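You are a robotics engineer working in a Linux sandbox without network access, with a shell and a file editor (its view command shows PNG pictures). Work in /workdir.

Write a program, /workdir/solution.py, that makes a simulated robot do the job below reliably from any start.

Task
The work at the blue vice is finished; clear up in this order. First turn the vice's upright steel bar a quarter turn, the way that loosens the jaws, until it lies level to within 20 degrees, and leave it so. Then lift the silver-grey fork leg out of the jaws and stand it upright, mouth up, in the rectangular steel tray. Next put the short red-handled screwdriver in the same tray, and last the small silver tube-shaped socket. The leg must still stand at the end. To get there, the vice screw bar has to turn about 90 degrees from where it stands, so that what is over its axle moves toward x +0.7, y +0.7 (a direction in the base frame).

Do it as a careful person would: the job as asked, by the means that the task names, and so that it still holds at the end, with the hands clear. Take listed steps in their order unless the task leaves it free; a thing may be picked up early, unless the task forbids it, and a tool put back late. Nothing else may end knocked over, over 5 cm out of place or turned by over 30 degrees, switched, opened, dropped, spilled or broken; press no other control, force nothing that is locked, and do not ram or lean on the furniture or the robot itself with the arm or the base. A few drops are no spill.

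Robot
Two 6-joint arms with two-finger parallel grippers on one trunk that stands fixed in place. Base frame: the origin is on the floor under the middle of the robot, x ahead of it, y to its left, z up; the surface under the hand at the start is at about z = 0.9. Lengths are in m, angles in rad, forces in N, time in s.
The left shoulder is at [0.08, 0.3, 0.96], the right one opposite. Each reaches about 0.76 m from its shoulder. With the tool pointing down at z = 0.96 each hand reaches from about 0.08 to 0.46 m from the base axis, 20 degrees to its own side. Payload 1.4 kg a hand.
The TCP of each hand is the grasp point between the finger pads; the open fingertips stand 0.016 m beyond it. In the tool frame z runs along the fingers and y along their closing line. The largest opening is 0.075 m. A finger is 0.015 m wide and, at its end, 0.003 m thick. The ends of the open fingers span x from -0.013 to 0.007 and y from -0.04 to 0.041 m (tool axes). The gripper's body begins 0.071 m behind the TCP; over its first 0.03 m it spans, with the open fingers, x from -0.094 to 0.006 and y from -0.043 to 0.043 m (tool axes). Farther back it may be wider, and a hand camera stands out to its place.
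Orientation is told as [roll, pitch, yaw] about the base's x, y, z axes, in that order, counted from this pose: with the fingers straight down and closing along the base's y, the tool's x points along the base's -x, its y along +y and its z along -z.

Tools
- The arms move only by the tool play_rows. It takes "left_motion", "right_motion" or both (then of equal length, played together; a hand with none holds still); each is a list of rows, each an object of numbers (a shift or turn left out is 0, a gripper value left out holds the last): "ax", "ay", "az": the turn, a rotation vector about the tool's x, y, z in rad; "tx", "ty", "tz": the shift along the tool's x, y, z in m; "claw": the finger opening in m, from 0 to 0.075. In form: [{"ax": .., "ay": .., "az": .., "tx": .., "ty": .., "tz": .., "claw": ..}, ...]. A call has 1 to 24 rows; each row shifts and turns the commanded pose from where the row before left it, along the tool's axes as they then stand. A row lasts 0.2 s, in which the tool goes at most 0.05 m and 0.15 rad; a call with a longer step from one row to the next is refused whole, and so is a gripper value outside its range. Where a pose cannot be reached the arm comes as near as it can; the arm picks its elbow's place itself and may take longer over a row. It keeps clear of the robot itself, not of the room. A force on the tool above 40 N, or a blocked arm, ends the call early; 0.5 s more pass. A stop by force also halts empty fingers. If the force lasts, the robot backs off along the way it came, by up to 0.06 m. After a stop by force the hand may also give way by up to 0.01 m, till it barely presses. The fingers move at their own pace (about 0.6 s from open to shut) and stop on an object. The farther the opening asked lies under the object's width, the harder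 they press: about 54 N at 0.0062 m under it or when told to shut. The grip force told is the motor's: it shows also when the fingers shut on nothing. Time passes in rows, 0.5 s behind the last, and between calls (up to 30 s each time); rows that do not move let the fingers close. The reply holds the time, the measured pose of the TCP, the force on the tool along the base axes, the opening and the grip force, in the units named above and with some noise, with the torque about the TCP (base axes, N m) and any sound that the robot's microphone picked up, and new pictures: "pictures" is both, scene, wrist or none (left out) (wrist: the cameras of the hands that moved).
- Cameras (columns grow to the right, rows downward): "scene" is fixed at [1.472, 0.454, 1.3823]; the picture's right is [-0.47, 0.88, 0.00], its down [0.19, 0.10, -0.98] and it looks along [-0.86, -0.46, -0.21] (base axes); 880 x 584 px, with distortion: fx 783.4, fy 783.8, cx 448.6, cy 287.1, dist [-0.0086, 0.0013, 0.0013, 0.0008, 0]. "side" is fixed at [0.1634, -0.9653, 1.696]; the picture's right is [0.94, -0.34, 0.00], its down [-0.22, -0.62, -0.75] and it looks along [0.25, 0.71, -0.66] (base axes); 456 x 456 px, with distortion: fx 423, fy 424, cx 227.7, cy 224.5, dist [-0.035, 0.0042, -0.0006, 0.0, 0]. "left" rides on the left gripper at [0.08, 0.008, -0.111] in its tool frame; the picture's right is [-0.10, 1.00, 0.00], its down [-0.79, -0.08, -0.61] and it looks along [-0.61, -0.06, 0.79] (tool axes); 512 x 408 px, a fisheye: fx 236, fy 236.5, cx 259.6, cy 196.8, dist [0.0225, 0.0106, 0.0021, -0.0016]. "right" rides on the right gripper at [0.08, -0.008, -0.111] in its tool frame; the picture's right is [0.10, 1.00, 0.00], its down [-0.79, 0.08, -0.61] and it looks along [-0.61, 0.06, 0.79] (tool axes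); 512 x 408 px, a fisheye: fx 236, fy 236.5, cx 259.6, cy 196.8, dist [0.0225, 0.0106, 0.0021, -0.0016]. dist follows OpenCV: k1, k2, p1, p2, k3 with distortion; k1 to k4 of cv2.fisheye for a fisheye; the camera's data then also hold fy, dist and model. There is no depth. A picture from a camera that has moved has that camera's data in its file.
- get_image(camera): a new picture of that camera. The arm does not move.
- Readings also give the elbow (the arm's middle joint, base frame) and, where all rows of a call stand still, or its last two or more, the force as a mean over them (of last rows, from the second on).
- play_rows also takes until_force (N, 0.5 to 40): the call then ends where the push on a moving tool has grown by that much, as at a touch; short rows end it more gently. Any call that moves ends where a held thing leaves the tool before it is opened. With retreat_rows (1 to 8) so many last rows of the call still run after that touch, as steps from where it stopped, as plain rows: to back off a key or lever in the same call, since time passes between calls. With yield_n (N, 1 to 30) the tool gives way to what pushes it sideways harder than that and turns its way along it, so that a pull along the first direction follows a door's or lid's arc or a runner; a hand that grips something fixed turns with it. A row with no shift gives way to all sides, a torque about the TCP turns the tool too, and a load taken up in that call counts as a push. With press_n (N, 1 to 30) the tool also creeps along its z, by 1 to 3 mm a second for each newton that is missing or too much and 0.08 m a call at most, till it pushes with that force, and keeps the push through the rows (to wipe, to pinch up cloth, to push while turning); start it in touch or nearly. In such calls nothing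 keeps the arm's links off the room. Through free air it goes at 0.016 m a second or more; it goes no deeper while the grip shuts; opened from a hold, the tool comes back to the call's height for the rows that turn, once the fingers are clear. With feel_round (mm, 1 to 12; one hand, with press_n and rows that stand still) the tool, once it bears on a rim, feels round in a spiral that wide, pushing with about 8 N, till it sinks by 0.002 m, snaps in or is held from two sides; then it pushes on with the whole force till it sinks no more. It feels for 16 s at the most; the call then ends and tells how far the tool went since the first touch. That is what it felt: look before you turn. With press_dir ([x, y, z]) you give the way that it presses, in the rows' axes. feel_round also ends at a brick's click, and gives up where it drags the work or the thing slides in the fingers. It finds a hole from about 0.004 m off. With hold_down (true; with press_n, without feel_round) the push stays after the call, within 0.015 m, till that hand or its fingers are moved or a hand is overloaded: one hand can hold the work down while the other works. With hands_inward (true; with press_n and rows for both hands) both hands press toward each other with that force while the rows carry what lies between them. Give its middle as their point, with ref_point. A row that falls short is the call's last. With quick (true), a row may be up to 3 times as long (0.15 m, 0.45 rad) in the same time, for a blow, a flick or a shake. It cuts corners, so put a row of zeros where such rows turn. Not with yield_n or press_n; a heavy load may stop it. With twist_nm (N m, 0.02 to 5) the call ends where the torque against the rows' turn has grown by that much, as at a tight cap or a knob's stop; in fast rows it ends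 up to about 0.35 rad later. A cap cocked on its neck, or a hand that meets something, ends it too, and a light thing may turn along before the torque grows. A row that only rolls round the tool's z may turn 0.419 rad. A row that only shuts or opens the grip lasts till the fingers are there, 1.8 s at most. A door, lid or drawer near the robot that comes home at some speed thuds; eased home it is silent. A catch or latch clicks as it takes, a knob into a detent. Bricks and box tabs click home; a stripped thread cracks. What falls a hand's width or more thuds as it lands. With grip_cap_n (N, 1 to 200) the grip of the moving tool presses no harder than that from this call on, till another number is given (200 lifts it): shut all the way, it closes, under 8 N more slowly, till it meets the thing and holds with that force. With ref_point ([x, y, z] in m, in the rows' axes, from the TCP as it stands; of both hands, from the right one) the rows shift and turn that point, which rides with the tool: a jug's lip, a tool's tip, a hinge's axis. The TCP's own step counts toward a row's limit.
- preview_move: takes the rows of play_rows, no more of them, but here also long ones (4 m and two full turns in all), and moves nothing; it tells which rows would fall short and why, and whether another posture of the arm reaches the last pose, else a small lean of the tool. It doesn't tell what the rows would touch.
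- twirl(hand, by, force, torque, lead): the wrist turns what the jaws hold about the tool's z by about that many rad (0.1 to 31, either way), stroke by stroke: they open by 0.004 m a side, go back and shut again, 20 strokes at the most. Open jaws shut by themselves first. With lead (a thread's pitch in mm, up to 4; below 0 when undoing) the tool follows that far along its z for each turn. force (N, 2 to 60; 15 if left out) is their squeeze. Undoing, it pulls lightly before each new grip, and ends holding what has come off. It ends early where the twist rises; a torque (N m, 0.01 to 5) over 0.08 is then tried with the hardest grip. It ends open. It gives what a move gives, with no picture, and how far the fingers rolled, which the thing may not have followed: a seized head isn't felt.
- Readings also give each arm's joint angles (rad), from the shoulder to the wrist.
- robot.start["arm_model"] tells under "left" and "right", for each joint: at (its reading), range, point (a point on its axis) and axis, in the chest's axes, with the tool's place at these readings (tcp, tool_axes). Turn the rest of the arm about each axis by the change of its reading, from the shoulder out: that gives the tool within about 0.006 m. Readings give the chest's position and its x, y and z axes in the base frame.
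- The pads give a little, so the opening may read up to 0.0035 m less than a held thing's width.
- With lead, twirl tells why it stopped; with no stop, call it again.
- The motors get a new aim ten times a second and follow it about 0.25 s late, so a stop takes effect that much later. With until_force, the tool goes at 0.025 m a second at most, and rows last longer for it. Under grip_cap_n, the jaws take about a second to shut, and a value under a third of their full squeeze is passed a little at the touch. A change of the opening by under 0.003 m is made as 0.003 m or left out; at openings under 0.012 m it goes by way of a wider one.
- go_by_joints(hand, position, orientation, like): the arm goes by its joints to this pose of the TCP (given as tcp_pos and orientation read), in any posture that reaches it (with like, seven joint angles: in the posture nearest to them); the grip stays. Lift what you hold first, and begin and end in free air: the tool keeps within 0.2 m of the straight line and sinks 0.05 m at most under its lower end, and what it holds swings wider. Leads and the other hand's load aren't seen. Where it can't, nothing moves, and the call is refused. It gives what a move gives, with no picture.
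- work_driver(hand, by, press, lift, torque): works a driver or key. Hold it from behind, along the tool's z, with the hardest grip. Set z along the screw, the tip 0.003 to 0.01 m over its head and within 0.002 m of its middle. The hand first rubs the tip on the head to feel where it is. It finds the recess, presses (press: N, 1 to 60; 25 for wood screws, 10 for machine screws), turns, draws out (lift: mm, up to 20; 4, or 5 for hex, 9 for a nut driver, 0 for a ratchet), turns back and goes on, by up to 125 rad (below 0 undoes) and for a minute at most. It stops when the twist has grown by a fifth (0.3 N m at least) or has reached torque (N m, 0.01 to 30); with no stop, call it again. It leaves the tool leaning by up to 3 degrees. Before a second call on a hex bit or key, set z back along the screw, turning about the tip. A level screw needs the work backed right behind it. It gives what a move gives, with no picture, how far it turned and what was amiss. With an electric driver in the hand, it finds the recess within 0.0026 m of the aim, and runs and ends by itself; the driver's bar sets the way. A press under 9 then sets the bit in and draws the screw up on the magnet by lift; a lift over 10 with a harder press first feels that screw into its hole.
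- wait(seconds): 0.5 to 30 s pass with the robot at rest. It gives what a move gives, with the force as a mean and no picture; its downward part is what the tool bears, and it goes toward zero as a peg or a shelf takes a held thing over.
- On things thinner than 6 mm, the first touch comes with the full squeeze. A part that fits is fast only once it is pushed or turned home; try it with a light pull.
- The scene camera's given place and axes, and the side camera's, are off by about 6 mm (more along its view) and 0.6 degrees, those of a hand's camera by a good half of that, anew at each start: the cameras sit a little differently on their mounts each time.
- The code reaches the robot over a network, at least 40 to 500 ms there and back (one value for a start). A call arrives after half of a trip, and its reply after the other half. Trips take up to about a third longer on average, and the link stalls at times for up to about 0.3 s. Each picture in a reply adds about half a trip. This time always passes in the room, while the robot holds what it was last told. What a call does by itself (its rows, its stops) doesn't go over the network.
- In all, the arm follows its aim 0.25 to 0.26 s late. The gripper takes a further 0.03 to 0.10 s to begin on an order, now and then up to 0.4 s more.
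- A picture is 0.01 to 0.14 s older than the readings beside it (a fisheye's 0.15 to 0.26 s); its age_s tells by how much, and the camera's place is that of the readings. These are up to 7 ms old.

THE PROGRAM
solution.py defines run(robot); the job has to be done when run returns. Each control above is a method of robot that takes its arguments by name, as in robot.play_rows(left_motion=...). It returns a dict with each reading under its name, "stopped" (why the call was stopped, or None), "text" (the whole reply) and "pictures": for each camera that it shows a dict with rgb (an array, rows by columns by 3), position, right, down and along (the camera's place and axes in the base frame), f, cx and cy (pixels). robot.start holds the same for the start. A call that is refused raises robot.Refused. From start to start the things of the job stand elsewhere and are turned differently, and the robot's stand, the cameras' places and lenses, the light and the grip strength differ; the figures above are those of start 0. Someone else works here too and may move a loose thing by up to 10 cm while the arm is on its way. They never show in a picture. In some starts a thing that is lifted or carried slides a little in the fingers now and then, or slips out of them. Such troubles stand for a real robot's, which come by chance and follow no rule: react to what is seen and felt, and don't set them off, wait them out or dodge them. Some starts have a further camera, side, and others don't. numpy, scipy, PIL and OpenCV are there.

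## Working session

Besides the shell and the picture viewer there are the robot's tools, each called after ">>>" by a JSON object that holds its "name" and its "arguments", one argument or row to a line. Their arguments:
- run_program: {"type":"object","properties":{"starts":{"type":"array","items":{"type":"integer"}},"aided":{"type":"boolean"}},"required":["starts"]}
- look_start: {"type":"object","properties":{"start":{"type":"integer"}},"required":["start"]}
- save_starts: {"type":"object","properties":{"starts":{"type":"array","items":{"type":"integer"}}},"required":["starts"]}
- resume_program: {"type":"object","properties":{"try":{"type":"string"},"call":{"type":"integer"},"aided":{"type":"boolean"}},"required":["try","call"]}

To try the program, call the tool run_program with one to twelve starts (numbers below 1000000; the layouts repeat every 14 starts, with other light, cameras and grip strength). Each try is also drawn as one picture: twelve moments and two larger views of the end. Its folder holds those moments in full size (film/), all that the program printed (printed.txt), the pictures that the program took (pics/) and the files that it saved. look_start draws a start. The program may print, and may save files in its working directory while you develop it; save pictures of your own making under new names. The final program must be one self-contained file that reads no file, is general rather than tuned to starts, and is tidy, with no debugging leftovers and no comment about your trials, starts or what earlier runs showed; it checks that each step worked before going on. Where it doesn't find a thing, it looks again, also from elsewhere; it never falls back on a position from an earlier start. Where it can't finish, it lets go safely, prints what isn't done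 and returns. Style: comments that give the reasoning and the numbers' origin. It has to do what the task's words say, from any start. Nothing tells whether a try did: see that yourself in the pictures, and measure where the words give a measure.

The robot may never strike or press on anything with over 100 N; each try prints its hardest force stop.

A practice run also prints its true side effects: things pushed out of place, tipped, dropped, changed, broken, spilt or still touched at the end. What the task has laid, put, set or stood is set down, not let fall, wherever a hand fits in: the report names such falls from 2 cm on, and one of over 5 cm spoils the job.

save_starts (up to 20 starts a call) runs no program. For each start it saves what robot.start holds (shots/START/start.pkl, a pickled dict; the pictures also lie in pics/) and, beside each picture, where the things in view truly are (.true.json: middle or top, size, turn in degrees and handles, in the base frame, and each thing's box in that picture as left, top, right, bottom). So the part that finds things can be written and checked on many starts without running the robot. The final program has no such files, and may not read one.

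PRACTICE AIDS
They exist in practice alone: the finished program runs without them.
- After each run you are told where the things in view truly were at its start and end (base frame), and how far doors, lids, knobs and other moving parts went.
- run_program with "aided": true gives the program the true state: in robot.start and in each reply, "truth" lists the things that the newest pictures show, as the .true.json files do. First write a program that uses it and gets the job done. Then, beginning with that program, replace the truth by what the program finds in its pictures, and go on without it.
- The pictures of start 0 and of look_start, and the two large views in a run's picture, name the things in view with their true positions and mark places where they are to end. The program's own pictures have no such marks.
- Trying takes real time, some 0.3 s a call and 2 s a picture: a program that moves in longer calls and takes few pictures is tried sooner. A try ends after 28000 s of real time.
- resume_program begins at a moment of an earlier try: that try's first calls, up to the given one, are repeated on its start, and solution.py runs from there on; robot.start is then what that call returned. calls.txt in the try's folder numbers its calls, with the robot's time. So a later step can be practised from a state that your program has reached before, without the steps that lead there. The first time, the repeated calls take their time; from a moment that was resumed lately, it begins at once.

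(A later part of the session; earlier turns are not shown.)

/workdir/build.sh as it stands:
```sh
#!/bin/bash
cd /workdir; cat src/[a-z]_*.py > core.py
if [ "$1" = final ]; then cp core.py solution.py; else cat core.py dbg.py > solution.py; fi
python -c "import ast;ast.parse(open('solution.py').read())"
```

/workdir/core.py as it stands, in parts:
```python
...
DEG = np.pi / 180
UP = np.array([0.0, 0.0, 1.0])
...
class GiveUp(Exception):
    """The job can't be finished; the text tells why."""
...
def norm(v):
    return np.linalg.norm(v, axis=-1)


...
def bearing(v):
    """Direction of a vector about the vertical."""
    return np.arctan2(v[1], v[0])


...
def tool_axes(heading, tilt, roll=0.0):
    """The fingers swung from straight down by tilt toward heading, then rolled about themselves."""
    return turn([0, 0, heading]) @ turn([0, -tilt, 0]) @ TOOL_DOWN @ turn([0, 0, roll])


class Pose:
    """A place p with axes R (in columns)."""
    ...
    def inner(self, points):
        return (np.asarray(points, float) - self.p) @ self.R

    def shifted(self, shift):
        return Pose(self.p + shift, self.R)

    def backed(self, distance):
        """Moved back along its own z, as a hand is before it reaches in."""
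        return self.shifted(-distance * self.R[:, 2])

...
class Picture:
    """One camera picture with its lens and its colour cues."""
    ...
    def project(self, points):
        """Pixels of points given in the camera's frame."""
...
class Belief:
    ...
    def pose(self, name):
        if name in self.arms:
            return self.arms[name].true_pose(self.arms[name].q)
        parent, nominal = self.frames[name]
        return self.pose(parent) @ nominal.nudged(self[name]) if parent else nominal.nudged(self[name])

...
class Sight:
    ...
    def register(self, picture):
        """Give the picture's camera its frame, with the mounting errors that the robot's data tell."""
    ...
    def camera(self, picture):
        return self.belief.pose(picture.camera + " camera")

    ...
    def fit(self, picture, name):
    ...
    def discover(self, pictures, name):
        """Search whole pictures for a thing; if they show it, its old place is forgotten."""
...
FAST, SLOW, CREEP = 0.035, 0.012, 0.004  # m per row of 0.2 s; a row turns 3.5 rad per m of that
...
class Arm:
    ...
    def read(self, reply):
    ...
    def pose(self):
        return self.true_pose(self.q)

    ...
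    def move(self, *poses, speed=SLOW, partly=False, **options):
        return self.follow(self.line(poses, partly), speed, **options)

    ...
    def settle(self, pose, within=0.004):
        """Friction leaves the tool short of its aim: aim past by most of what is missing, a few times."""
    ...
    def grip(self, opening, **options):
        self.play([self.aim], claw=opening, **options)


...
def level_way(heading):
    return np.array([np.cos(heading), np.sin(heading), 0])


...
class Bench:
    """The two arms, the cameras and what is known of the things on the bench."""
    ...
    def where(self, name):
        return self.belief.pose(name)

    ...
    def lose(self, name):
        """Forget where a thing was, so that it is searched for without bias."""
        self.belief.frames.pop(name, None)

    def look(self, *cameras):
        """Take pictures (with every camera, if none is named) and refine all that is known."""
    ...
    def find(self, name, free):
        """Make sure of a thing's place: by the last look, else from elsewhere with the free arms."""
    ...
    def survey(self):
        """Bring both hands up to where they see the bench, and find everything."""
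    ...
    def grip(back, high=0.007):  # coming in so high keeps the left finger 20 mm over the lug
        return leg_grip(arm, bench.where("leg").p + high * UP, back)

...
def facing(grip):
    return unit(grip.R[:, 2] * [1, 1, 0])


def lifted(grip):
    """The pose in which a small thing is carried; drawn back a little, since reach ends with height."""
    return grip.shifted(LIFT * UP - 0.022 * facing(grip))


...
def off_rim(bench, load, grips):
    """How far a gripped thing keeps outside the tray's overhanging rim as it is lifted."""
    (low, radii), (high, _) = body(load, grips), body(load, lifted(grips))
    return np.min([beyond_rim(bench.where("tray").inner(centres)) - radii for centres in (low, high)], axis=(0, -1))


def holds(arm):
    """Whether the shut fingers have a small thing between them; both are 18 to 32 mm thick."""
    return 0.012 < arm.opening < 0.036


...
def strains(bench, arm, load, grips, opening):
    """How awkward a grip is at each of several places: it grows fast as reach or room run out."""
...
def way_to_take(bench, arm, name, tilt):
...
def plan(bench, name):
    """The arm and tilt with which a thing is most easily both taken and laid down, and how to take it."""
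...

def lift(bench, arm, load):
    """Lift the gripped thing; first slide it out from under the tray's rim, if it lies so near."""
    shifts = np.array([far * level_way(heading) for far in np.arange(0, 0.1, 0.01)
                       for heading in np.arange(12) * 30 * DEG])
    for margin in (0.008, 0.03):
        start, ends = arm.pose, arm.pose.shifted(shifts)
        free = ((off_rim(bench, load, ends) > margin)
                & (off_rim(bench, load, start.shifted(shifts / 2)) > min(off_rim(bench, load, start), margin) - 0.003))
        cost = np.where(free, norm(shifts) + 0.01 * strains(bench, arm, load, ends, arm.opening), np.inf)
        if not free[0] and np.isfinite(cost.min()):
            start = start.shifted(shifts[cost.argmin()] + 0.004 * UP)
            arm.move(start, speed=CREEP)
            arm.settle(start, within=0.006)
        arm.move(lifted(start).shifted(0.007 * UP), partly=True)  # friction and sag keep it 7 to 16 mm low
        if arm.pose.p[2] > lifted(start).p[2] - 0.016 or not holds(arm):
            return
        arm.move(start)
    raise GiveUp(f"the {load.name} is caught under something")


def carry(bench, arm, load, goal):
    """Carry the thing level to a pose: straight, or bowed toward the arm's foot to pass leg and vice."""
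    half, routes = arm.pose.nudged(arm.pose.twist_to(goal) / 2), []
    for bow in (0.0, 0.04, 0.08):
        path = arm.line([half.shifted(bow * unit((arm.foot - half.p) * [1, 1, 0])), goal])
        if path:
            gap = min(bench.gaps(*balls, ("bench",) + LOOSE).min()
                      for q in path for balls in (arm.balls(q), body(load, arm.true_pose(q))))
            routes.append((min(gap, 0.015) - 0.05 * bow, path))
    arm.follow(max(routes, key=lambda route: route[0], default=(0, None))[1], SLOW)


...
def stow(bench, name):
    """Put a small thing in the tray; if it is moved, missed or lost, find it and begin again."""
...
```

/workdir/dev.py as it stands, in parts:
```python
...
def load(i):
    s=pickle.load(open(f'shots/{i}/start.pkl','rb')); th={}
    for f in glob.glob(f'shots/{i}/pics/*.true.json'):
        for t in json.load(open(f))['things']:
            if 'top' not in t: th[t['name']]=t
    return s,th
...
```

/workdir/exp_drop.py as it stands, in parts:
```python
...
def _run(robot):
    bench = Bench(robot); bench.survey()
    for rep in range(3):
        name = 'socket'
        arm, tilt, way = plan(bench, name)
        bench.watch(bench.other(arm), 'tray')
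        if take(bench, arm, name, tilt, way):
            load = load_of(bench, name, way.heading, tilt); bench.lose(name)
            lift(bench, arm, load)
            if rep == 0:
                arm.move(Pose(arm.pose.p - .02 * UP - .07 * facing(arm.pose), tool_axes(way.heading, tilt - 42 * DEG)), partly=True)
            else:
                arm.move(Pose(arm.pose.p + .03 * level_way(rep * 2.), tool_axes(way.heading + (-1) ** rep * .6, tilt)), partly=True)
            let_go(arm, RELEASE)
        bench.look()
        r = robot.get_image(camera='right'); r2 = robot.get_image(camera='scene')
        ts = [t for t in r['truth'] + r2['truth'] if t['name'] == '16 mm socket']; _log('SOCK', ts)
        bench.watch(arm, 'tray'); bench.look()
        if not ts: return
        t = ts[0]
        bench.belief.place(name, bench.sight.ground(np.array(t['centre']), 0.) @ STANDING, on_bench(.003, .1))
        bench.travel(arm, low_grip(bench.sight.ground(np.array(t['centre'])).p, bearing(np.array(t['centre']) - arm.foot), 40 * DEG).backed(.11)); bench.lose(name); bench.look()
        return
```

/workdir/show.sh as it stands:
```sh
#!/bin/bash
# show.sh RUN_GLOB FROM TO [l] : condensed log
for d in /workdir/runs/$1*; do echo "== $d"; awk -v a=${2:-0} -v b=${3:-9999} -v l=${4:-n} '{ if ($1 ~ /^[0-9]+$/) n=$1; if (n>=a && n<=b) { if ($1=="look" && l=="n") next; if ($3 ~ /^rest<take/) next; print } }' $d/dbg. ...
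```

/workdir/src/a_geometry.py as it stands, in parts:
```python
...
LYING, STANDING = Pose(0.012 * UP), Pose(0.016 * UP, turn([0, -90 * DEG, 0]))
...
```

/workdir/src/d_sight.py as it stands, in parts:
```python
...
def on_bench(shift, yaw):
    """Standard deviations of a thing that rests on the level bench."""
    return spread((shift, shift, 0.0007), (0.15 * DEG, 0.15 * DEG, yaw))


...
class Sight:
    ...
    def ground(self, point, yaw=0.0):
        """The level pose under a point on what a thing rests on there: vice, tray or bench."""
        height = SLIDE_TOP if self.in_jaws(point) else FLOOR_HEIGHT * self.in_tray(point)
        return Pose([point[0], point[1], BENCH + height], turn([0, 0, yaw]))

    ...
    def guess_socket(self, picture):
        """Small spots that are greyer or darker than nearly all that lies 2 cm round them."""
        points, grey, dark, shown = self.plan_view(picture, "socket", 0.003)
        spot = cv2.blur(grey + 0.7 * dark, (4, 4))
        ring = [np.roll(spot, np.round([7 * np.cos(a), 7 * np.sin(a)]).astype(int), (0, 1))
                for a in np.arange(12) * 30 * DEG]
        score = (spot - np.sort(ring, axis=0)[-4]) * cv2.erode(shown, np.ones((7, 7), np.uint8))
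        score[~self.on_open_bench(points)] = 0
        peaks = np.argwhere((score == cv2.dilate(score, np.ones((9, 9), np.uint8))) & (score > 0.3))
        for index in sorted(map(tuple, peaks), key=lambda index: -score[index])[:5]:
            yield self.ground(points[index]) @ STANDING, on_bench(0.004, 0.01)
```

View /workdir/runs/015_start4/film.png

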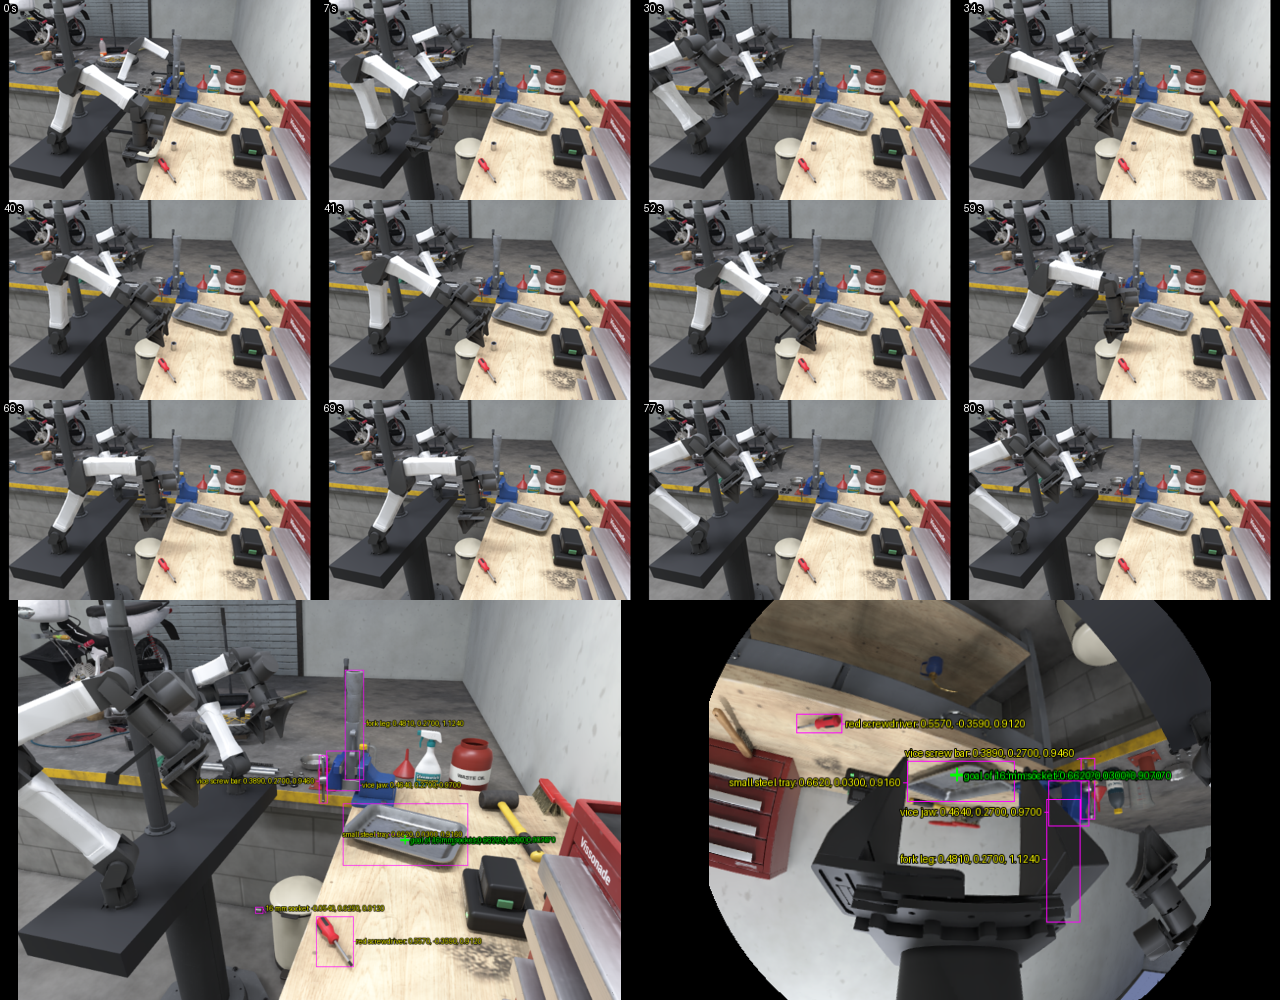

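```bash
cd /workdir && python - <<'EOF'
def sub(path, old, new, n=1):
    s=open(path).read(); assert s.count(old)>=1,(path,old); open(path,'w').write(s.replace(old,new) if n==0 else s.replace(old,new,n))
s=open('src/i_small.py').read(); i=s.index('def lift(bench'); j=s.index('def carry(bench')
s=s[:i]+'''def lift(bench, arm, load):
    """Lift the gripped thing; first slide it out from under the tray's rim and off the bench's edge."""
    shifts = np.array([far * level_way(heading) for far in np.arange(0, 0.1, 0.01)
                       for heading in np.arange(12) * 30 * DEG])
    for margin in (0.008, 0.03):
        start, ends = arm.pose, arm.pose.shifted(shifts)
        free = ((off_rim(bench, load, ends) > margin)
                & (off_rim(bench, load, start.shifted(shifts / 2)) > min(off_rim(bench, load, start), margin) - 0.003))
        # Should it slip, it is to land a hand's width from the edge.
        near_edge = np.maximum(0.08 - bench.where("vice").inner(lifted(ends).p)[:, 0], 0)
        cost = norm(shifts) + 2 * near_edge + 0.01 * strains(bench, arm, load, ends, arm.opening)
        shift = shifts[np.where(free, cost, np.inf).argmin()]
        if shift.any():
            start = start.shifted(shift + 0.004 * UP)
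            arm.move(start, speed=CREEP, partly=True)
            arm.settle(start, within=0.006)
        arm.move(lifted(start).shifted(0.007 * UP), partly=True)  # friction and sag keep it 7 to 16 mm low
        if arm.pose.p[2] > lifted(start).p[2] - 0.016 or not holds(arm):
            return
        arm.move(start)
    raise GiveUp(f"the {load.name} is caught under something")


'''+s[j:]
open('src/i_small.py','w').write(s)
sub('exp_drop.py',"arm.move(Pose(arm.pose.p - .02 * UP - .07 * facing(arm.pose), tool_axes(way.heading, tilt - 42 * DEG)), partly=True)",
 "arm.move(Pose(arm.pose.p - .01 * UP + .03 * facing(arm.pose), tool_axes(way.heading, tilt - 30 * DEG)), partly=True)")
sub('exp_drop.py',"        bench.look()\n        r =","        else: bench.look(); bench.find(name, bench.arms); continue\n        bench.look()\n        r =")
sub('exp_drop.py',"rep == 0","True")
sub('exp_drop.py',"arm, tilt, way = plan(bench, name)","arm, tilt = bench.arms[1], 50 * DEG; way = way_to_take(bench, arm, name, tilt)")
sub('exp_drop.py',"tilt - 30 * DEG","tilt - 40 * DEG")
EOF
./build.sh; cat core.py dbg.py exp_drop.py > solution.py
```

```text
(no output)
```

>>> {"name": "run_program", "arguments": {
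  "starts": [9,10,0],
  "aided": true
}}

```text
start 9: the program ran to its end; ended at 87 s after 47 calls; force stops 0; side effects: 16 mm socket was let fall 5 cm into its place; picture: runs/016_start9/film.png
truly, at the start (base frame, m): vice screw bar middle [0.339, 0.27, 0.946], turned to 2250.0 degrees (shut 0.0, open 200.0); fork leg middle [0.431, 0.27, 1.124], turned 0.0 degrees; small steel tray top [0.55, 0.001, 0.904], turned 93.0 degrees; red screwdriver middle [0.629, -0.224, 0.912], turned 33.0 degrees; small steel tray middle [0.55, 0.001, 0.916], turned 93.0 degrees; 16 mm socket middle [0.479, -0.231, 0.916], turned -51.0 degrees; vice jaw middle [0.414, 0.27, 0.97], slid to 0.0375 (shut 0.0, open 0.08); oil bottle cap middle [0.41, 0.68, 0.935], turned -20.0 degrees; fork oil bottle middle [0.41, 0.68, 0.845], turned -20.0 degrees; open grease tub middle [0.53, 0.68, 0.768], turned 0.0 degrees; new oil seal middle [0.12, 0.63, 0.755], turned 0.0 degrees; degreaser bottle trigger middle [0.643, 0.68, 0.975], turned to -0.0 degrees (shut 0.0, open 20.0); dust seal middle [0.125, 0.69, 0.756], turned 0.0 degrees; new oil seal middle [0.07, 0.63, 0.755], turned 0.0 degrees; degreaser bottle middle [0.68, 0.68, 0.885], turned 0.0 degrees; dust seal middle [0.07, 0.69, 0.756], turned 0.0 degrees
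truly, at the end (base frame, m): vice screw bar middle [0.339, 0.27, 0.946], turned to 2250.0 degrees (shut 0.0, open 200.0); fork leg middle [0.431, 0.27, 1.124], turned 0.0 degrees; small steel tray top [0.55, 0.001, 0.904], turned 93.0 degrees; red screwdriver middle [0.629, -0.224, 0.912], turned 33.0 degrees; small steel tray middle [0.55, 0.001, 0.916], turned 93.0 degrees; 16 mm socket middle [0.497, -0.237, 0.912], turned -82.0 degrees; vice jaw middle [0.414, 0.27, 0.97], slid to 0.0375 (shut 0.0, open 0.08); spare battery middle [0.8, -0.2, 0.97], turned -90.0 degrees; left workbench drawer middle [0.645, -0.021, 0.778], slid to 0.0 (shut 0.0, open 0.415); battery charger middle [0.8, -0.2, 0.926], turned -90.0 degrees; wire brush middle [0.645, -0.591, 0.92], turned 0.0 degrees
truly, parts that move: vice screw bar turns from 0 (shut) to 200 (open) degrees: 2250 at the start, 2250 to 2250 on the way, 2250 at the end; vice jaw slides from 0 (shut) to 80 (open) mm: 37.5 at the start, 37.5 to 37.5 on the way, 37.5 at the end; degreaser bottle trigger turns from 0 (shut) to 20 (open) degrees: -0 at the start, -0 to -0 on the way, -0 at the end; left workbench drawer slides from 0 (shut) to 415 (open) mm: 0 at the start, 0 to 0 on the way, 0 at the end

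start 10: the program ran to its end; ended at 81 s after 46 calls; force stops 0; side effects: 16 mm socket was let fall 4 cm into its place; picture: runs/016_start10/film.png
truly, at the start (base frame, m): vice screw bar middle [0.339, 0.27, 0.946], turned to 2250.0 degrees (shut 0.0, open 200.0); fork leg middle [0.431, 0.27, 1.124], turned 0.0 degrees; small steel tray top [0.555, 0.054, 0.904], turned 5.0 degrees; red screwdriver middle [0.639, -0.34, 0.912], turned -46.0 degrees; small steel tray middle [0.555, 0.054, 0.916], turned 5.0 degrees; 16 mm socket middle [0.517, -0.183, 0.916], turned -68.0 degrees; vice jaw middle [0.414, 0.27, 0.97], slid to 0.0375 (shut 0.0, open 0.08); fork oil bottle middle [0.41, 0.68, 0.845], turned -20.0 degrees; open grease tub middle [0.53, 0.68, 0.768], turned 0.0 degrees; degreaser bottle trigger middle [0.643, 0.68, 0.975], turned to -0.0 degrees (shut 0.0, open 20.0); left workbench drawer middle [0.645, -0.021, 0.778], slid to 0.0 (shut 0.0, open 0.415); wire brush middle [0.645, -0.591, 0.92], turned 0.0 degrees; degreaser bottle middle [0.68, 0.68, 0.885], turned 0.0 degrees; spare battery release key middle [0.8, -0.254, 0.959], turned to -0.0 degrees (shut 0.0, open 12.0); battery charger middle [0.8, -0.2, 0.926], turned -90.0 degrees; spare battery middle [0.8, -0.2, 0.97], turned -90.0 degrees
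truly, at the end (base frame, m): vice screw bar middle [0.339, 0.27, 0.946], turned to 2250.0 degrees (shut 0.0, open 200.0); fork leg middle [0.431, 0.27, 1.124], turned 0.0 degrees; small steel tray top [0.555, 0.054, 0.904], turned 5.0 degrees; red screwdriver middle [0.639, -0.34, 0.912], turned -46.0 degrees; small steel tray middle [0.555, 0.054, 0.916], turned 5.0 degrees; 16 mm socket middle [0.499, -0.191, 0.912], turned -75.0 degrees; vice jaw middle [0.414, 0.27, 0.97], slid to 0.0375 (shut 0.0, open 0.08); left workbench drawer middle [0.645, -0.021, 0.778], slid to 0.0 (shut 0.0, open 0.415); spare battery middle [0.8, -0.2, 0.97], turned -90.0 degrees; spare battery release key middle [0.8, -0.254, 0.959], turned to -0.0 degrees (shut 0.0, open 12.0); battery charger middle [0.8, -0.2, 0.926], turned -90.0 degrees
truly, parts that move: vice screw bar turns from 0 (shut) to 200 (open) degrees: 2250 at the start, 2250 to 2250 on the way, 2250 at the end; vice jaw slides from 0 (shut) to 80 (open) mm: 37.5 at the start, 37.5 to 37.5 on the way, 37.5 at the end; degreaser bottle trigger turns from 0 (shut) to 20 (open) degrees: -0 at the start, -0 to -0 on the way, -0 at the end; left workbench drawer slides from 0 (shut) to 415 (open) mm: 0 at the start, 0 to 0 on the way, 0 at the end; spare battery release key turns from 0 (shut) to 12 (open) degrees: -0 at the start, -0 to -0 on the way, -0 at the end

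start 0: the program ran to its end; ended at 74 s after 43 calls; force stops 0; side effects: 16 mm socket was let fall 3 cm into its place; picture: runs/016_start0/film.png
truly, at the start (base frame, m): vice screw bar middle [0.502, -0.049, 0.946], turned to 2250.0 degrees (shut 0.0, open 200.0); fork leg middle [0.566, -0.114, 1.124], turned -45.0 degrees; small steel tray top [0.518, -0.366, 0.904], turned 83.0 degrees; red screwdriver middle [0.394, -0.617, 0.912], turned -89.0 degrees; small steel tray middle [0.518, -0.366, 0.916], turned 83.0 degrees; 16 mm socket middle [0.31, -0.533, 0.916], turned -96.0 degrees; spare battery middle [0.495, -0.707, 0.97], turned -135.0 degrees; spare battery release key middle [0.457, -0.745, 0.959], turned to -0.0 degrees (shut 0.0, open 12.0); battery charger middle [0.495, -0.707, 0.926], turned -135.0 degrees; left workbench drawer middle [0.512, -0.471, 0.778], slid to 0.0 (shut 0.0, open 0.415); new oil seal middle [0.566, 0.396, 0.755], turned -45.0 degrees; new oil seal middle [0.601, 0.361, 0.755], turned -45.0 degrees; dust seal middle [0.608, 0.438, 0.756], turned -45.0 degrees
truly, at the end (base frame, m): vice screw bar middle [0.502, -0.049, 0.946], turned to 2250.0 degrees (shut 0.0, open 200.0); fork leg middle [0.566, -0.114, 1.124], turned -45.0 degrees; small steel tray top [0.518, -0.366, 0.904], turned 83.0 degrees; red screwdriver middle [0.394, -0.617, 0.912], turned -89.0 degrees; small steel tray middle [0.518, -0.366, 0.916], turned 83.0 degrees; 16 mm socket middle [0.301, -0.526, 0.916], turned -95.0 degrees; spare battery middle [0.495, -0.707, 0.97], turned -135.0 degrees; spare battery release key middle [0.457, -0.745, 0.959], turned to -0.0 degrees (shut 0.0, open 12.0); left workbench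 drawer middle [0.512, -0.471, 0.778], slid to 0.0 (shut 0.0, open 0.415); battery charger middle [0.495, -0.707, 0.926], turned -135.0 degrees; wire brush middle [0.109, -0.874, 0.92], turned -45.0 degrees
truly, parts that move: vice screw bar turns from 0 (shut) to 200 (open) degrees: 2250 at the start, 2250 to 2250 on the way, 2250 at the end; spare battery release key turns from 0 (shut) to 12 (open) degrees: -0 at the start, -0 to -0 on the way, -0 at the end; left workbench drawer slides from 0 (shut) to 415 (open) mm: 0 at the start, 0 to 0 on the way, 0 at the end; vice jaw slides from 0 (shut) to 80 (open) mm: 37.5 at the start, 37.5 to 37.5 on the way, 37.5 at the end
```

```bash
cd /workdir && cat > replay.py <<'EOF'
"""replay recorded looks through the current perception"""
import pickle, sys, time
exec(open('/workdir/core.py').read())
np.set_printoptions(precision=1,suppress=True,linewidth=200)
def unstrip(r):
    r=dict(r); r['pictures']={c:dict(p,rgb=cv2.imdecode(p['rgb'],-1)) for c,p in r['pictures'].items()}; return r
class RB: pass
def looks(run):
    """yield (call number, bench, truth) after each full look; bench.pictures set, nothing tracked"""
    rec=pickle.load(open(f'/workdir/runs/{run}/rec.pkl','rb')); rb=RB(); rb.start=unstrip(rec[0][2]); bench=Bench(rb); pics={}; truth={}
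    for n,(name,kw,r) in enumerate(rec[1:],1):
        if name=='play_rows': bench.arms['right_motion' in kw].read(r)
        if r['pictures']:
            for c,p in unstrip(r)['pictures'].items(): pics[c]=Picture(c,p)
            for t in r.get('truth') or []:
                if 'top' not in t: truth[t['name']]=t
            nxt=rec[n+1][2]['pictures'] if n+1<len(rec) else None
            if 'right' in r['pictures'] and 'scene' in pics and not (nxt and 'right' in nxt):
                ps=list(pics.values()); pics={}
                bench.sight.take=lambda c,ps={p.camera:p for p in ps}: bench.sight.register(ps[c])
                yield n,bench,truth,[p.camera for p in ps]
        elif name=='play_rows': pics={}
EOF
cat > t15.py <<'EOF'
exec(open('replay.py').read())
tiles=[]
for run in sys.argv[1:]:
    for n,b,truth,cams in looks(run):
        b.lose('socket'); b.look(*cams)
        if 'vice' not in b.belief.frames:
            for nm in('vice','tray','screwdriver'): b.sight.discover(b.pictures,nm)
        t=truth['16 mm socket']
        if t['centre'][2]>.93: continue
        t0=time.time(); ok=b.sight.discover(b.pictures,'socket')
        p=b.where('socket') if ok else None
        fits=[b.sight.fit(q,'socket') for q in b.pictures] if ok else []
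        print(run,n,'truth',t['centre'],t['tilt'],t['yaw'],'|',ok and ((p.p-t['centre'])*1000,'up' if p.R[2,0]>.7 else round(p.yaw/DEG)),['%.2f/%d'%(f.share,f.visible) for f in fits],'%.0fs'%(time.time()-t0))
        if t['tilt']>45:
            row=[]
            for q in b.pictures:
                c=q.project(b.sight.camera(q).inner(t['centre'])); 
                im=cv2.getRectSubPix(np.clip(q.rgb,0,255).astype(np.uint8),(60,60),tuple(map(float,np.clip(c,0,900))))
                row.append(cv2.resize(im,(180,180),interpolation=cv2.INTER_CUBIC)[...,::-1])
            tiles.append(np.vstack(row+[row[0]*0]*(4-len(row))))
if tiles: cv2.imwrite('tmp/m.jpg',np.hstack(tiles))
EOF
python t15.py 016_start9 016_start10
```

```text
016_start9 8 truth [0.479, -0.231, 0.916] 0 -51.0 | (array([ 9.9, -2.4,  0.2]), 'up') ['0.75/73', '0.76/50', '0.50/38', '0.60/65'] 2s
016_start9 14 truth [0.479, -0.231, 0.916] 0 -51.0 | (array([ 9.9, -2.4, -0. ]), 'up') ['0.86/73', '0.74/50', '0.81/16', '0.90/107'] 2s
016_start9 20 truth [0.479, -0.231, 0.916] 0 -51.0 | (array([10.2, -2.3, -0. ]), 'up') ['0.88/73', '0.84/50', '0.00/6', '0.83/133'] 2s
016_start9 36 truth [0.497, -0.237, 0.912] 90 -82.0 | False [] 1s
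016_start9 42 truth [0.497, -0.237, 0.912] 90 -82.0 | False [] 1s
016_start9 47 truth [0.497, -0.237, 0.912] 90 -82.0 | False [] 1s
016_start10 8 truth [0.517, -0.183, 0.916] 0 -68.0 | (array([ 3. , -1.6, -0.2]), 'up') ['0.85/60', '0.66/44', '0.62/40', '0.70/57'] 2s
016_start10 14 truth [0.517, -0.183, 0.916] 0 -68.0 | (array([ 0.8,  0.4, -0.4]), 'up') ['0.88/59', '0.27/22', '0.37/30', '0.83/111'] 2s
016_start10 20 truth [0.517, -0.183, 0.916] 0 -68.0 | (array([ 1.7,  1.9, -0.2]), 'up') ['0.88/59', '0.00/0', '0.11/18', '0.88/144'] 2s
016_start10 35 truth [0.499, -0.191, 0.912] 90 -75.0 | False [] 2s
016_start10 41 truth [0.499, -0.191, 0.912] 90 -75.0 | False [] 1s
016_start10 46 truth [0.499, -0.191, 0.912] 90 -75.0 | False [] 1s
```

View /workdir/tmp/m.jpg

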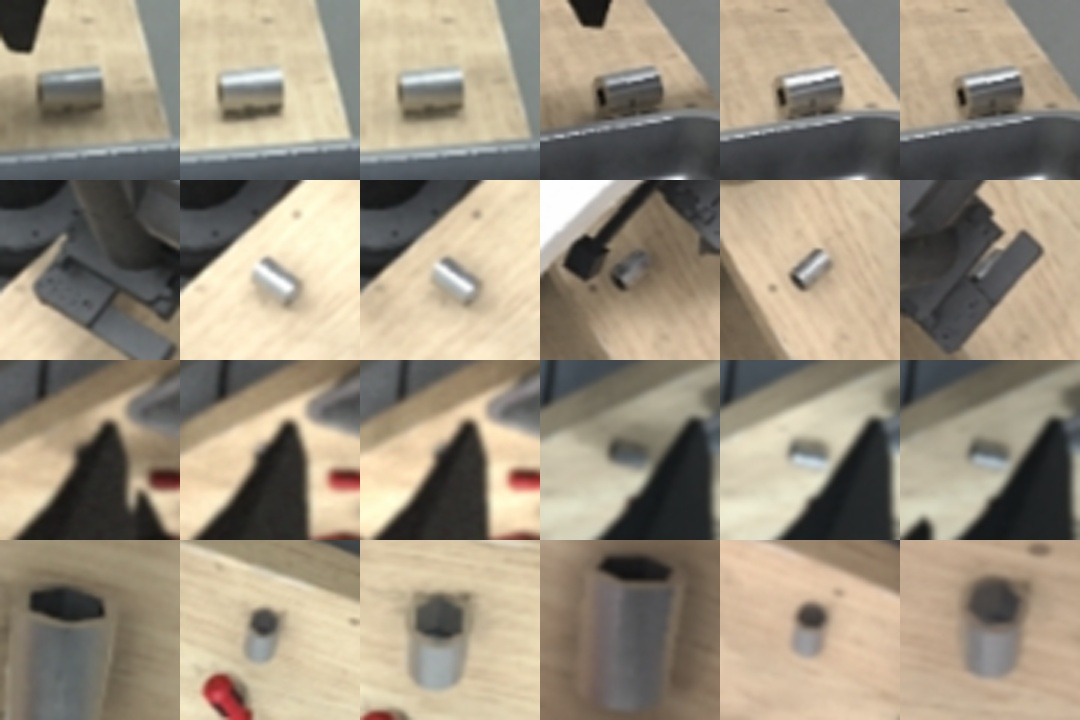

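```bash
cd /workdir && python - <<'EOF'
def sub(path, old, new, n=1):
    s=open(path).read(); assert s.count(old)>=1,(path,old); open(path,'w').write(s.replace(old,new) if n==0 else s.replace(old,new,n))
sub('src/d_sight.py','''        for index in sorted(map(tuple, peaks), key=lambda index: -score[index])[:5]:
            yield self.ground(points[index]) @ STANDING, on_bench(0.004, 0.01)''','''        for index in sorted(map(tuple, peaks), key=lambda index: -score[index])[:4]:
            yield self.ground(points[index]) @ STANDING, on_bench(0.004, 0.01)
            # After a slip it may lie; the spot is then 15 mm lower, so farther along the line of sight.
            ray = points[index] - self.camera(picture).p
            for yaw in np.arange(0, 360, 45) * DEG:
                yield self.ground(points[index] - 0.015 * ray / ray[2], yaw) @ LYING, on_bench(0.006, 20 * DEG)''')
sub('src/d_sight.py','"""Small spots that are greyer or darker than nearly all that lies 2 cm round them."""','"""Small spots that are greyer or darker than nearly all that lies 2 cm round them."""')
EOF
./build.sh; python t15.py 016_start9 016_start10
```

```text
016_start9 8 truth [0.479, -0.231, 0.916] 0 -51.0 | (array([ 9.9, -2.4,  0.2]), 'up') ['0.75/73', '0.76/50', '0.50/38', '0.60/65'] 6s
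016_start9 14 truth [0.479, -0.231, 0.916] 0 -51.0 | (array([ 9.9, -2.4, -0. ]), 'up') ['0.86/73', '0.74/50', '0.81/16', '0.90/107'] 8s
016_start9 20 truth [0.479, -0.231, 0.916] 0 -51.0 | (array([10.2, -2.3, -0. ]), 'up') ['0.88/73', '0.84/50', '0.00/6', '0.83/133'] 7s
016_start9 36 truth [0.497, -0.237, 0.912] 90 -82.0 | (array([ 9.3, -3.9, -0.4]), -171) ['0.84/55', '0.00/0', '0.00/3', '0.67/172'] 7s
016_start9 42 truth [0.497, -0.237, 0.912] 90 -82.0 | (array([10.1, -2.4, -0.5]), -174) ['0.70/56', '0.92/38', '0.00/3', '0.68/60'] 7s
016_start9 47 truth [0.497, -0.237, 0.912] 90 -82.0 | (array([10.7,  0.8, -0.9]), 7) ['0.66/65', '0.67/49', '0.00/3', '0.92/72'] 8s
016_start10 8 truth [0.517, -0.183, 0.916] 0 -68.0 | (array([ 3. , -1.6, -0.2]), 'up') ['0.85/60', '0.66/44', '0.62/40', '0.70/57'] 7s
016_start10 14 truth [0.517, -0.183, 0.916] 0 -68.0 | (array([ 0.8,  0.4, -0.4]), 'up') ['0.88/59', '0.27/22', '0.37/30', '0.83/111'] 6s
016_start10 20 truth [0.517, -0.183, 0.916] 0 -68.0 | (array([ 1.7,  1.9, -0.2]), 'up') ['0.88/59', '0.00/0', '0.11/18', '0.88/144'] 7s
016_start10 35 truth [0.499, -0.191, 0.912] 90 -75.0 | (array([ 0.7, -0.8,  0. ]), -175) ['0.73/52', '0.59/44', '0.61/44', '0.40/162'] 9s
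016_start10 41 truth [0.499, -0.191, 0.912] 90 -75.0 | (array([0.1, 0.5, 0.2]), 7) ['0.70/67', '0.94/33', '0.50/32', '0.73/33'] 8s
016_start10 46 truth [0.499, -0.191, 0.912] 90 -75.0 | (array([ 0.9,  0.9, -0.3]), -165) ['0.79/53', '0.00/0', '0.41/41', '0.58/115'] 8s
```

```bash
cd /workdir && cat > exp_drop.py <<'EOF'

# experiment: tip the socket out of the fingers at the first lift
_lift = lift; _n = [0]
def lift(bench, arm, load):
    _lift(bench, arm, load); _n[0] += 1
    if _n[0] <= 2:
        arm.move(Pose(arm.pose.p - .01 * UP + .03 * facing(arm.pose), tool_axes(bearing(facing(arm.pose)) + .5 * (-1) ** _n[0], load.tilt - 38 * DEG * (_n[0] == 1))), partly=True)
        arm.grip(.042); arm.move(arm.pose.backed(.03), partly=True); arm.grip(0)
TILTS = np.array([45, 50]) * DEG
def _run(robot):
    bench = Bench(robot); bench.survey(); stow(bench, 'socket'); print('stowed')
EOF
cat core.py dbg.py exp_drop.py > solution.py
sed -i 's/        if t\[.centre.\]\[2\]>.93: continue/        if t["centre"][2]>.93: continue\n        if run[:3]=="014" and n>9: break/' t15.py; (python t15.py 014_start{1,2,9,10,11,13} > tmp/a.txt & python t15.py 014_start{14,15,16,17,18,19} > tmp/b.txt; wait); cat tmp/a.txt tmp/b.txt
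```

```text
014_start1 8 truth [0.62, -0.381, 0.916] 0 118.0 | (array([ 0.5, -1.2, -0. ]), 'up') ['0.64/90', '0.80/41', '0.66/29', '0.72/50'] 7s
014_start2 6 truth [0.163, -0.694, 0.916] 0 70.0 | (array([ 4.8,  3.2, -0.2]), 'up') ['0.71/55', '0.87/47', '0.00/0', '0.00/0'] 6s
014_start9 8 truth [0.479, -0.231, 0.916] 0 -51.0 | (array([ 9.5, -1.8,  0.2]), 'up') ['0.75/73', '0.78/50', '0.58/38', '0.58/65'] 7s
014_start10 8 truth [0.517, -0.183, 0.916] 0 -68.0 | (array([ 5.3, -2.9, -0.2]), 'up') ['0.85/60', '0.66/44', '0.60/40', '0.67/57'] 7s
014_start11 8 truth [0.574, -0.413, 0.916] 0 169.0 | (array([ 2.1, -6.7,  0.3]), 'up') ['0.77/95', '0.79/39', '0.69/29', '0.93/15'] 6s
014_start13 8 truth [0.553, -0.339, 0.916] 0 152.0 | (array([ 6.1, -5.1, -0. ]), 'up') ['0.70/91', '0.90/48', '0.74/27', '0.70/56'] 7s
014_start14 6 truth [0.31, -0.533, 0.916] 0 -96.0 | (array([-3. , -0.4,  0.1]), 'up') ['0.69/97', '0.64/50', '0.00/0', '0.66/74'] 6s
014_start15 8 truth [0.62, -0.381, 0.916] 0 118.0 | (array([ 2. , -4. ,  0.1]), 'up') ['0.74/93', '0.91/44', '0.56/27', '0.66/50'] 7s
014_start16 6 truth [0.163, -0.694, 0.916] 0 70.0 | (array([1.4, 1.4, 0.3]), 'up') ['0.83/69', '0.74/47', '0.00/0', '0.00/0'] 6s
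014_start17 8 truth [0.668, -0.238, 0.916] 0 26.0 | (array([ 5.2, -4. , -0.2]), 'up') ['0.76/71', '0.71/48', '0.69/26', '0.69/48'] 6s
014_start18 8 truth [0.559, -0.233, 0.916] 0 -97.0 | (array([ 1.3, -3. ,  0. ]), 'up') ['0.65/82', '0.77/44', '0.68/34', '0.80/55'] 7s
014_start19 8 truth [0.518, -0.316, 0.916] 0 172.0 | (array([-0.4, -1.9,  0.2]), 'up') ['0.85/108', '0.94/50', '0.59/32', '0.62/61'] 7s
```

>>> {"name": "run_program", "arguments": {
  "starts": [23,24,20],
  "aided": true
}}

```text
start 23: the program ran to its end; ended at 164 s after 81 calls; force stops 0; side effects: none; picture: runs/017_start23/film.png
truly, at the start (base frame, m): vice screw bar middle [0.339, 0.27, 0.946], turned to 2250.0 degrees (shut 0.0, open 200.0); fork leg middle [0.431, 0.27, 1.124], turned 0.0 degrees; small steel tray top [0.55, 0.001, 0.904], turned 93.0 degrees; red screwdriver middle [0.629, -0.224, 0.912], turned 33.0 degrees; small steel tray middle [0.55, 0.001, 0.916], turned 93.0 degrees; 16 mm socket middle [0.479, -0.231, 0.916], turned -51.0 degrees; vice jaw middle [0.414, 0.27, 0.97], slid to 0.0375 (shut 0.0, open 0.08); fork oil bottle middle [0.41, 0.68, 0.845], turned -20.0 degrees; open grease tub middle [0.53, 0.68, 0.768], turned 0.0 degrees; new oil seal middle [0.12, 0.63, 0.755], turned 0.0 degrees; degreaser bottle trigger middle [0.643, 0.68, 0.975], turned to -0.0 degrees (shut 0.0, open 20.0); dust seal middle [0.125, 0.69, 0.756], turned 0.0 degrees; new oil seal middle [0.07, 0.63, 0.755], turned 0.0 degrees; degreaser bottle middle [0.68, 0.68, 0.885], turned 0.0 degrees; dust seal middle [0.07, 0.69, 0.756], turned 0.0 degrees; fork cap bolt middle [0.12, 0.745, 0.761], turned 0.0 degrees
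truly, at the end (base frame, m): vice screw bar middle [0.339, 0.27, 0.946], turned to 2250.0 degrees (shut 0.0, open 200.0); fork leg middle [0.431, 0.27, 1.124], turned 0.0 degrees; small steel tray top [0.55, 0.001, 0.904], turned 93.0 degrees; red screwdriver middle [0.629, -0.224, 0.912], turned 33.0 degrees; small steel tray middle [0.55, 0.001, 0.916], turned 93.0 degrees; 16 mm socket middle [0.565, -0.137, 0.912], turned 108.0 degrees; vice jaw middle [0.414, 0.27, 0.97], slid to 0.0375 (shut 0.0, open 0.08); spare battery release key middle [0.8, -0.254, 0.959], turned to -0.0 degrees (shut 0.0, open 12.0); spare battery middle [0.8, -0.2, 0.97], turned -90.0 degrees; battery charger middle [0.8, -0.2, 0.926], turned -90.0 degrees; left workbench drawer middle [0.645, -0.021, 0.778], slid to 0.0 (shut 0.0, open 0.415); wire brush middle [0.645, -0.591, 0.92], turned 0.0 degrees
truly, parts that move: vice screw bar turns from 0 (shut) to 200 (open) degrees: 2250 at the start, 2250 to 2250 on the way, 2250 at the end; vice jaw slides from 0 (shut) to 80 (open) mm: 37.5 at the start, 37.5 to 37.5 on the way, 37.5 at the end; degreaser bottle trigger turns from 0 (shut) to 20 (open) degrees: -0 at the start, -0 to -0 on the way, -0 at the end; left workbench drawer slides from 0 (shut) to 415 (open) mm: 0 at the start, 0 to 0 on the way, 0 at the end; spare battery release key turns from 0 (shut) to 12 (open) degrees: -0 at the start, -0 to -0 on the way, -0 at the end
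ck (most recent call last):
  File "solution.py", line 1636, in run
    try: _run(_Robot(robot))
         ~~~~^^^^^^^^^^^^^^^
  File "solution.py", line 1649, in _run
    bench = Bench(robot); bench.survey(); stow(bench, 'socket'); print('stowed')
                                          ~~~~^^^^^^^^^^^^^^^^^
  File "solution.py", line 1516, in stow
    arm, tilt, way = plan(bench, name)
                     ~~~~^^^^^^^^^^^^^
  File "solution.py", line 1415, in plan
    raise GiveUp(f"no arm reaches both the {name} and the tray")
<run_path>.GiveUp: no arm reaches both the socket and the tray

start 24: the program ran to its end; ended at 186 s after 100 calls; force stops 0; side effects: none; picture: runs/017_start24/film.png
truly, at the start (base frame, m): vice screw bar middle [0.339, 0.27, 0.946], turned to 2250.0 degrees (shut 0.0, open 200.0); fork leg middle [0.431, 0.27, 1.124], turned 0.0 degrees; small steel tray top [0.555, 0.054, 0.904], turned 5.0 degrees; red screwdriver middle [0.639, -0.34, 0.912], turned -46.0 degrees; small steel tray middle [0.555, 0.054, 0.916], turned 5.0 degrees; 16 mm socket middle [0.517, -0.183, 0.916], turned -68.0 degrees; vice jaw middle [0.414, 0.27, 0.97], slid to 0.0375 (shut 0.0, open 0.08); oil bottle cap middle [0.41, 0.68, 0.935], turned -20.0 degrees; fork oil bottle middle [0.41, 0.68, 0.845], turned -20.0 degrees; open grease tub middle [0.53, 0.68, 0.768], turned 0.0 degrees; new oil seal middle [0.12, 0.63, 0.755], turned 0.0 degrees; left workbench drawer middle [0.645, -0.021, 0.778], slid to 0.0 (shut 0.0, open 0.415); degreaser bottle trigger middle [0.643, 0.68, 0.975], turned to -0.0 degrees (shut 0.0, open 20.0); dust seal middle [0.125, 0.69, 0.756], turned 0.0 degrees; wire brush middle [0.645, -0.591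, 0.92], turned 0.0 degrees; new oil seal middle [0.07, 0.63, 0.755], turned 0.0 degrees
truly, at the end (base frame, m): vice screw bar middle [0.339, 0.27, 0.946], turned to 2250.0 degrees (shut 0.0, open 200.0); fork leg middle [0.431, 0.27, 1.124], turned 0.0 degrees; small steel tray top [0.555, 0.054, 0.904], turned 5.0 degrees; red screwdriver middle [0.639, -0.34, 0.912], turned -46.0 degrees; small steel tray middle [0.555, 0.054, 0.916], turned 5.0 degrees; 16 mm socket middle [0.545, 0.034, 0.916], turned -77.0 degrees; vice jaw middle [0.414, 0.27, 0.97], slid to 0.0375 (shut 0.0, open 0.08); left workbench drawer middle [0.645, -0.021, 0.778], slid to 0.0 (shut 0.0, open 0.415); spare battery middle [0.8, -0.2, 0.97], turned -90.0 degrees; battery charger middle [0.8, -0.2, 0.926], turned -90.0 degrees; spare battery release key middle [0.8, -0.254, 0.959], turned to -0.0 degrees (shut 0.0, open 12.0)
truly, parts that move: vice screw bar turns from 0 (shut) to 200 (open) degrees: 2250 at the start, 2250 to 2250 on the way, 2250 at the end; vice jaw slides from 0 (shut) to 80 (open) mm: 37.5 at the start, 37.5 to 37.5 on the way, 37.5 at the end; left workbench drawer slides from 0 (shut) to 415 (open) mm: 0 at the start, 0 to 0 on the way, 0 at the end; degreaser bottle trigger turns from 0 (shut) to 20 (open) degrees: -0 at the start, -0 to -0 on the way, -0 at the end; spare battery release key turns from 0 (shut) to 12 (open) degrees: -0 at the start, -0 to -0 on the way, -0 at the end
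stowed

start 20: the program ran to its end; ended at 224 s after 121 calls; force stops 0; side effects: none; picture: runs/017_start20/film.png
truly, at the start (base frame, m): vice screw bar middle [0.389, 0.27, 0.946], turned to 2250.0 degrees (shut 0.0, open 200.0); fork leg middle [0.481, 0.27, 1.124], turned 0.0 degrees; small steel tray top [0.625, 0.085, 0.904], turned -81.0 degrees; red screwdriver middle [0.623, -0.208, 0.912], turned 136.0 degrees; small steel tray middle [0.625, 0.085, 0.916], turned -81.0 degrees; 16 mm socket middle [0.54, -0.272, 0.916], turned 105.0 degrees; vice jaw middle [0.464, 0.27, 0.97], slid to 0.0375 (shut 0.0, open 0.08); oil bottle cap middle [0.46, 0.68, 0.935], turned -20.0 degrees; fork oil bottle middle [0.46, 0.68, 0.845], turned -20.0 degrees; new oil seal middle [0.17, 0.63, 0.755], turned 0.0 degrees; open grease tub middle [0.58, 0.68, 0.768], turned 0.0 degrees; new oil seal middle [0.12, 0.63, 0.755], turned 0.0 degrees; dust seal middle [0.175, 0.69, 0.756], turned 0.0 degrees; dust seal middle [0.12, 0.69, 0.756], turned 0.0 degrees; fork cap bolt middle [0.17, 0.745, 0.761], turned 0.0 degrees; left workbench drawer middle [0.695, -0.021, 0.778], slid to 0.0 (shut 0.0, open 0.415)
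truly, at the end (base frame, m): vice screw bar middle [0.389, 0.27, 0.946], turned to 2250.0 degrees (shut 0.0, open 200.0); fork leg middle [0.481, 0.27, 1.124], turned 0.0 degrees; small steel tray top [0.625, 0.085, 0.904], turned -81.0 degrees; red screwdriver middle [0.623, -0.208, 0.912], turned 136.0 degrees; small steel tray middle [0.625, 0.085, 0.916], turned -81.0 degrees; 16 mm socket middle [0.564, 0.069, 0.916], turned 117.0 degrees; vice jaw middle [0.464, 0.27, 0.97], slid to 0.0375 (shut 0.0, open 0.08); left workbench drawer middle [0.695, -0.021, 0.778], slid to 0.0 (shut 0.0, open 0.415); spare battery middle [0.85, -0.2, 0.97], turned -90.0 degrees; battery charger middle [0.85, -0.2, 0.926], turned -90.0 degrees
truly, parts that move: vice screw bar turns from 0 (shut) to 200 (open) degrees: 2250 at the start, 2250 to 2250 on the way, 2250 at the end; vice jaw slides from 0 (shut) to 80 (open) mm: 37.5 at the start, 37.5 to 37.5 on the way, 37.5 at the end; left workbench drawer slides from 0 (shut) to 415 (open) mm: 0 at the start, 0 to 0 on the way, 0 at the end; spare battery release key turns from 0 (shut) to 12 (open) degrees: -0 at the start, -0 to -0 on the way, -0 at the end; right workbench drawer slides from 0 (shut) to 415 (open) mm: 0 at the start, 0 to 0 on the way, 0 at the end
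stowed
```

```bash
cd /workdir && ./show.sh 017_start23 50 90 l | grep -v "settle" | cut -c1-230 | tail -22
```

```text
      discover socket ['scene', 'side', 'left', 'right'] True vice (435,265,900) y0 t0.0; leg (435,264,1124) y0 t0.0; tray (555,-2,915) y94 t0.3; scre (635,-227,913) y34 t0.2; sock (917,75,912) y91; bar 1
 77 r take<stow n8 true (461,-242,991) lag (-2,-0,1) [-0.1  0.3 -0. ] w75.0 el1.94  
      look scene vice 0.89/176 d0.1 | bar 0.81/78 d0.1 | leg 0.72/97 d0.1 | tray 0.97/92 d0.3 | scre 0.89/106 d0.1 | sock 0.58/43 d1.1
      look side vice 0.86/176 d0.1 | bar 0.74/47 d0.1 | leg 0.73/78 d0.1 | tray 0.93/122 d0.2 | scre 0.98/63 d0.1 | sock 0.76/29 d1.0
      look left vice 0.72/137 d0.1 | bar 0.87/69 d0.2 | leg 0.83/65 d0.2 | tray 0.79/85 d0.3 | scre 0.83/42 d0.2
      look right vice* 0.64/25 d2.5 | tray 0.84/80 d2.6 | scre 0.85/73 d0.8
      EST vice (435,265,900) y0 t0.0; leg (435,264,1124) y0 t0.0; tray (555,-2,915) y94 t0.3; scre (635,-227,913) y34 t0.2; sock (916,75,912) y90; bar 1
Traceback (most recent call last):
  File "solution.py", line 1636, in run
    try: _run(_Robot(robot))
         ~~~~^^^^^^^^^^^^^^^
  File "solution.py", line 1649, in _run
    bench = Bench(robot); bench.survey(); stow(bench, 'socket'); print('stowed')
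                                          ~~~~^^^^^^^^^^^^^^^^^
  File "solution.py", line 1516, in stow
    arm, tilt, way = plan(bench, name)
                     ~~~~^^^^^^^^^^^^^
  File "solution.py", line 1415, in plan
    raise GiveUp(f"no arm reaches both the {name} and the tray")
<run_path>.GiveUp: no arm reaches both the socket and the tray

END cpu 66 vice (435,265,900) y0 t0.0; leg (435,264,1124) y0 t0.0; tray (555,-2,915) y94 t0.3; scre (635,-227,913) y34 t0.2; sock (916,75,912) y90; bar 1
```

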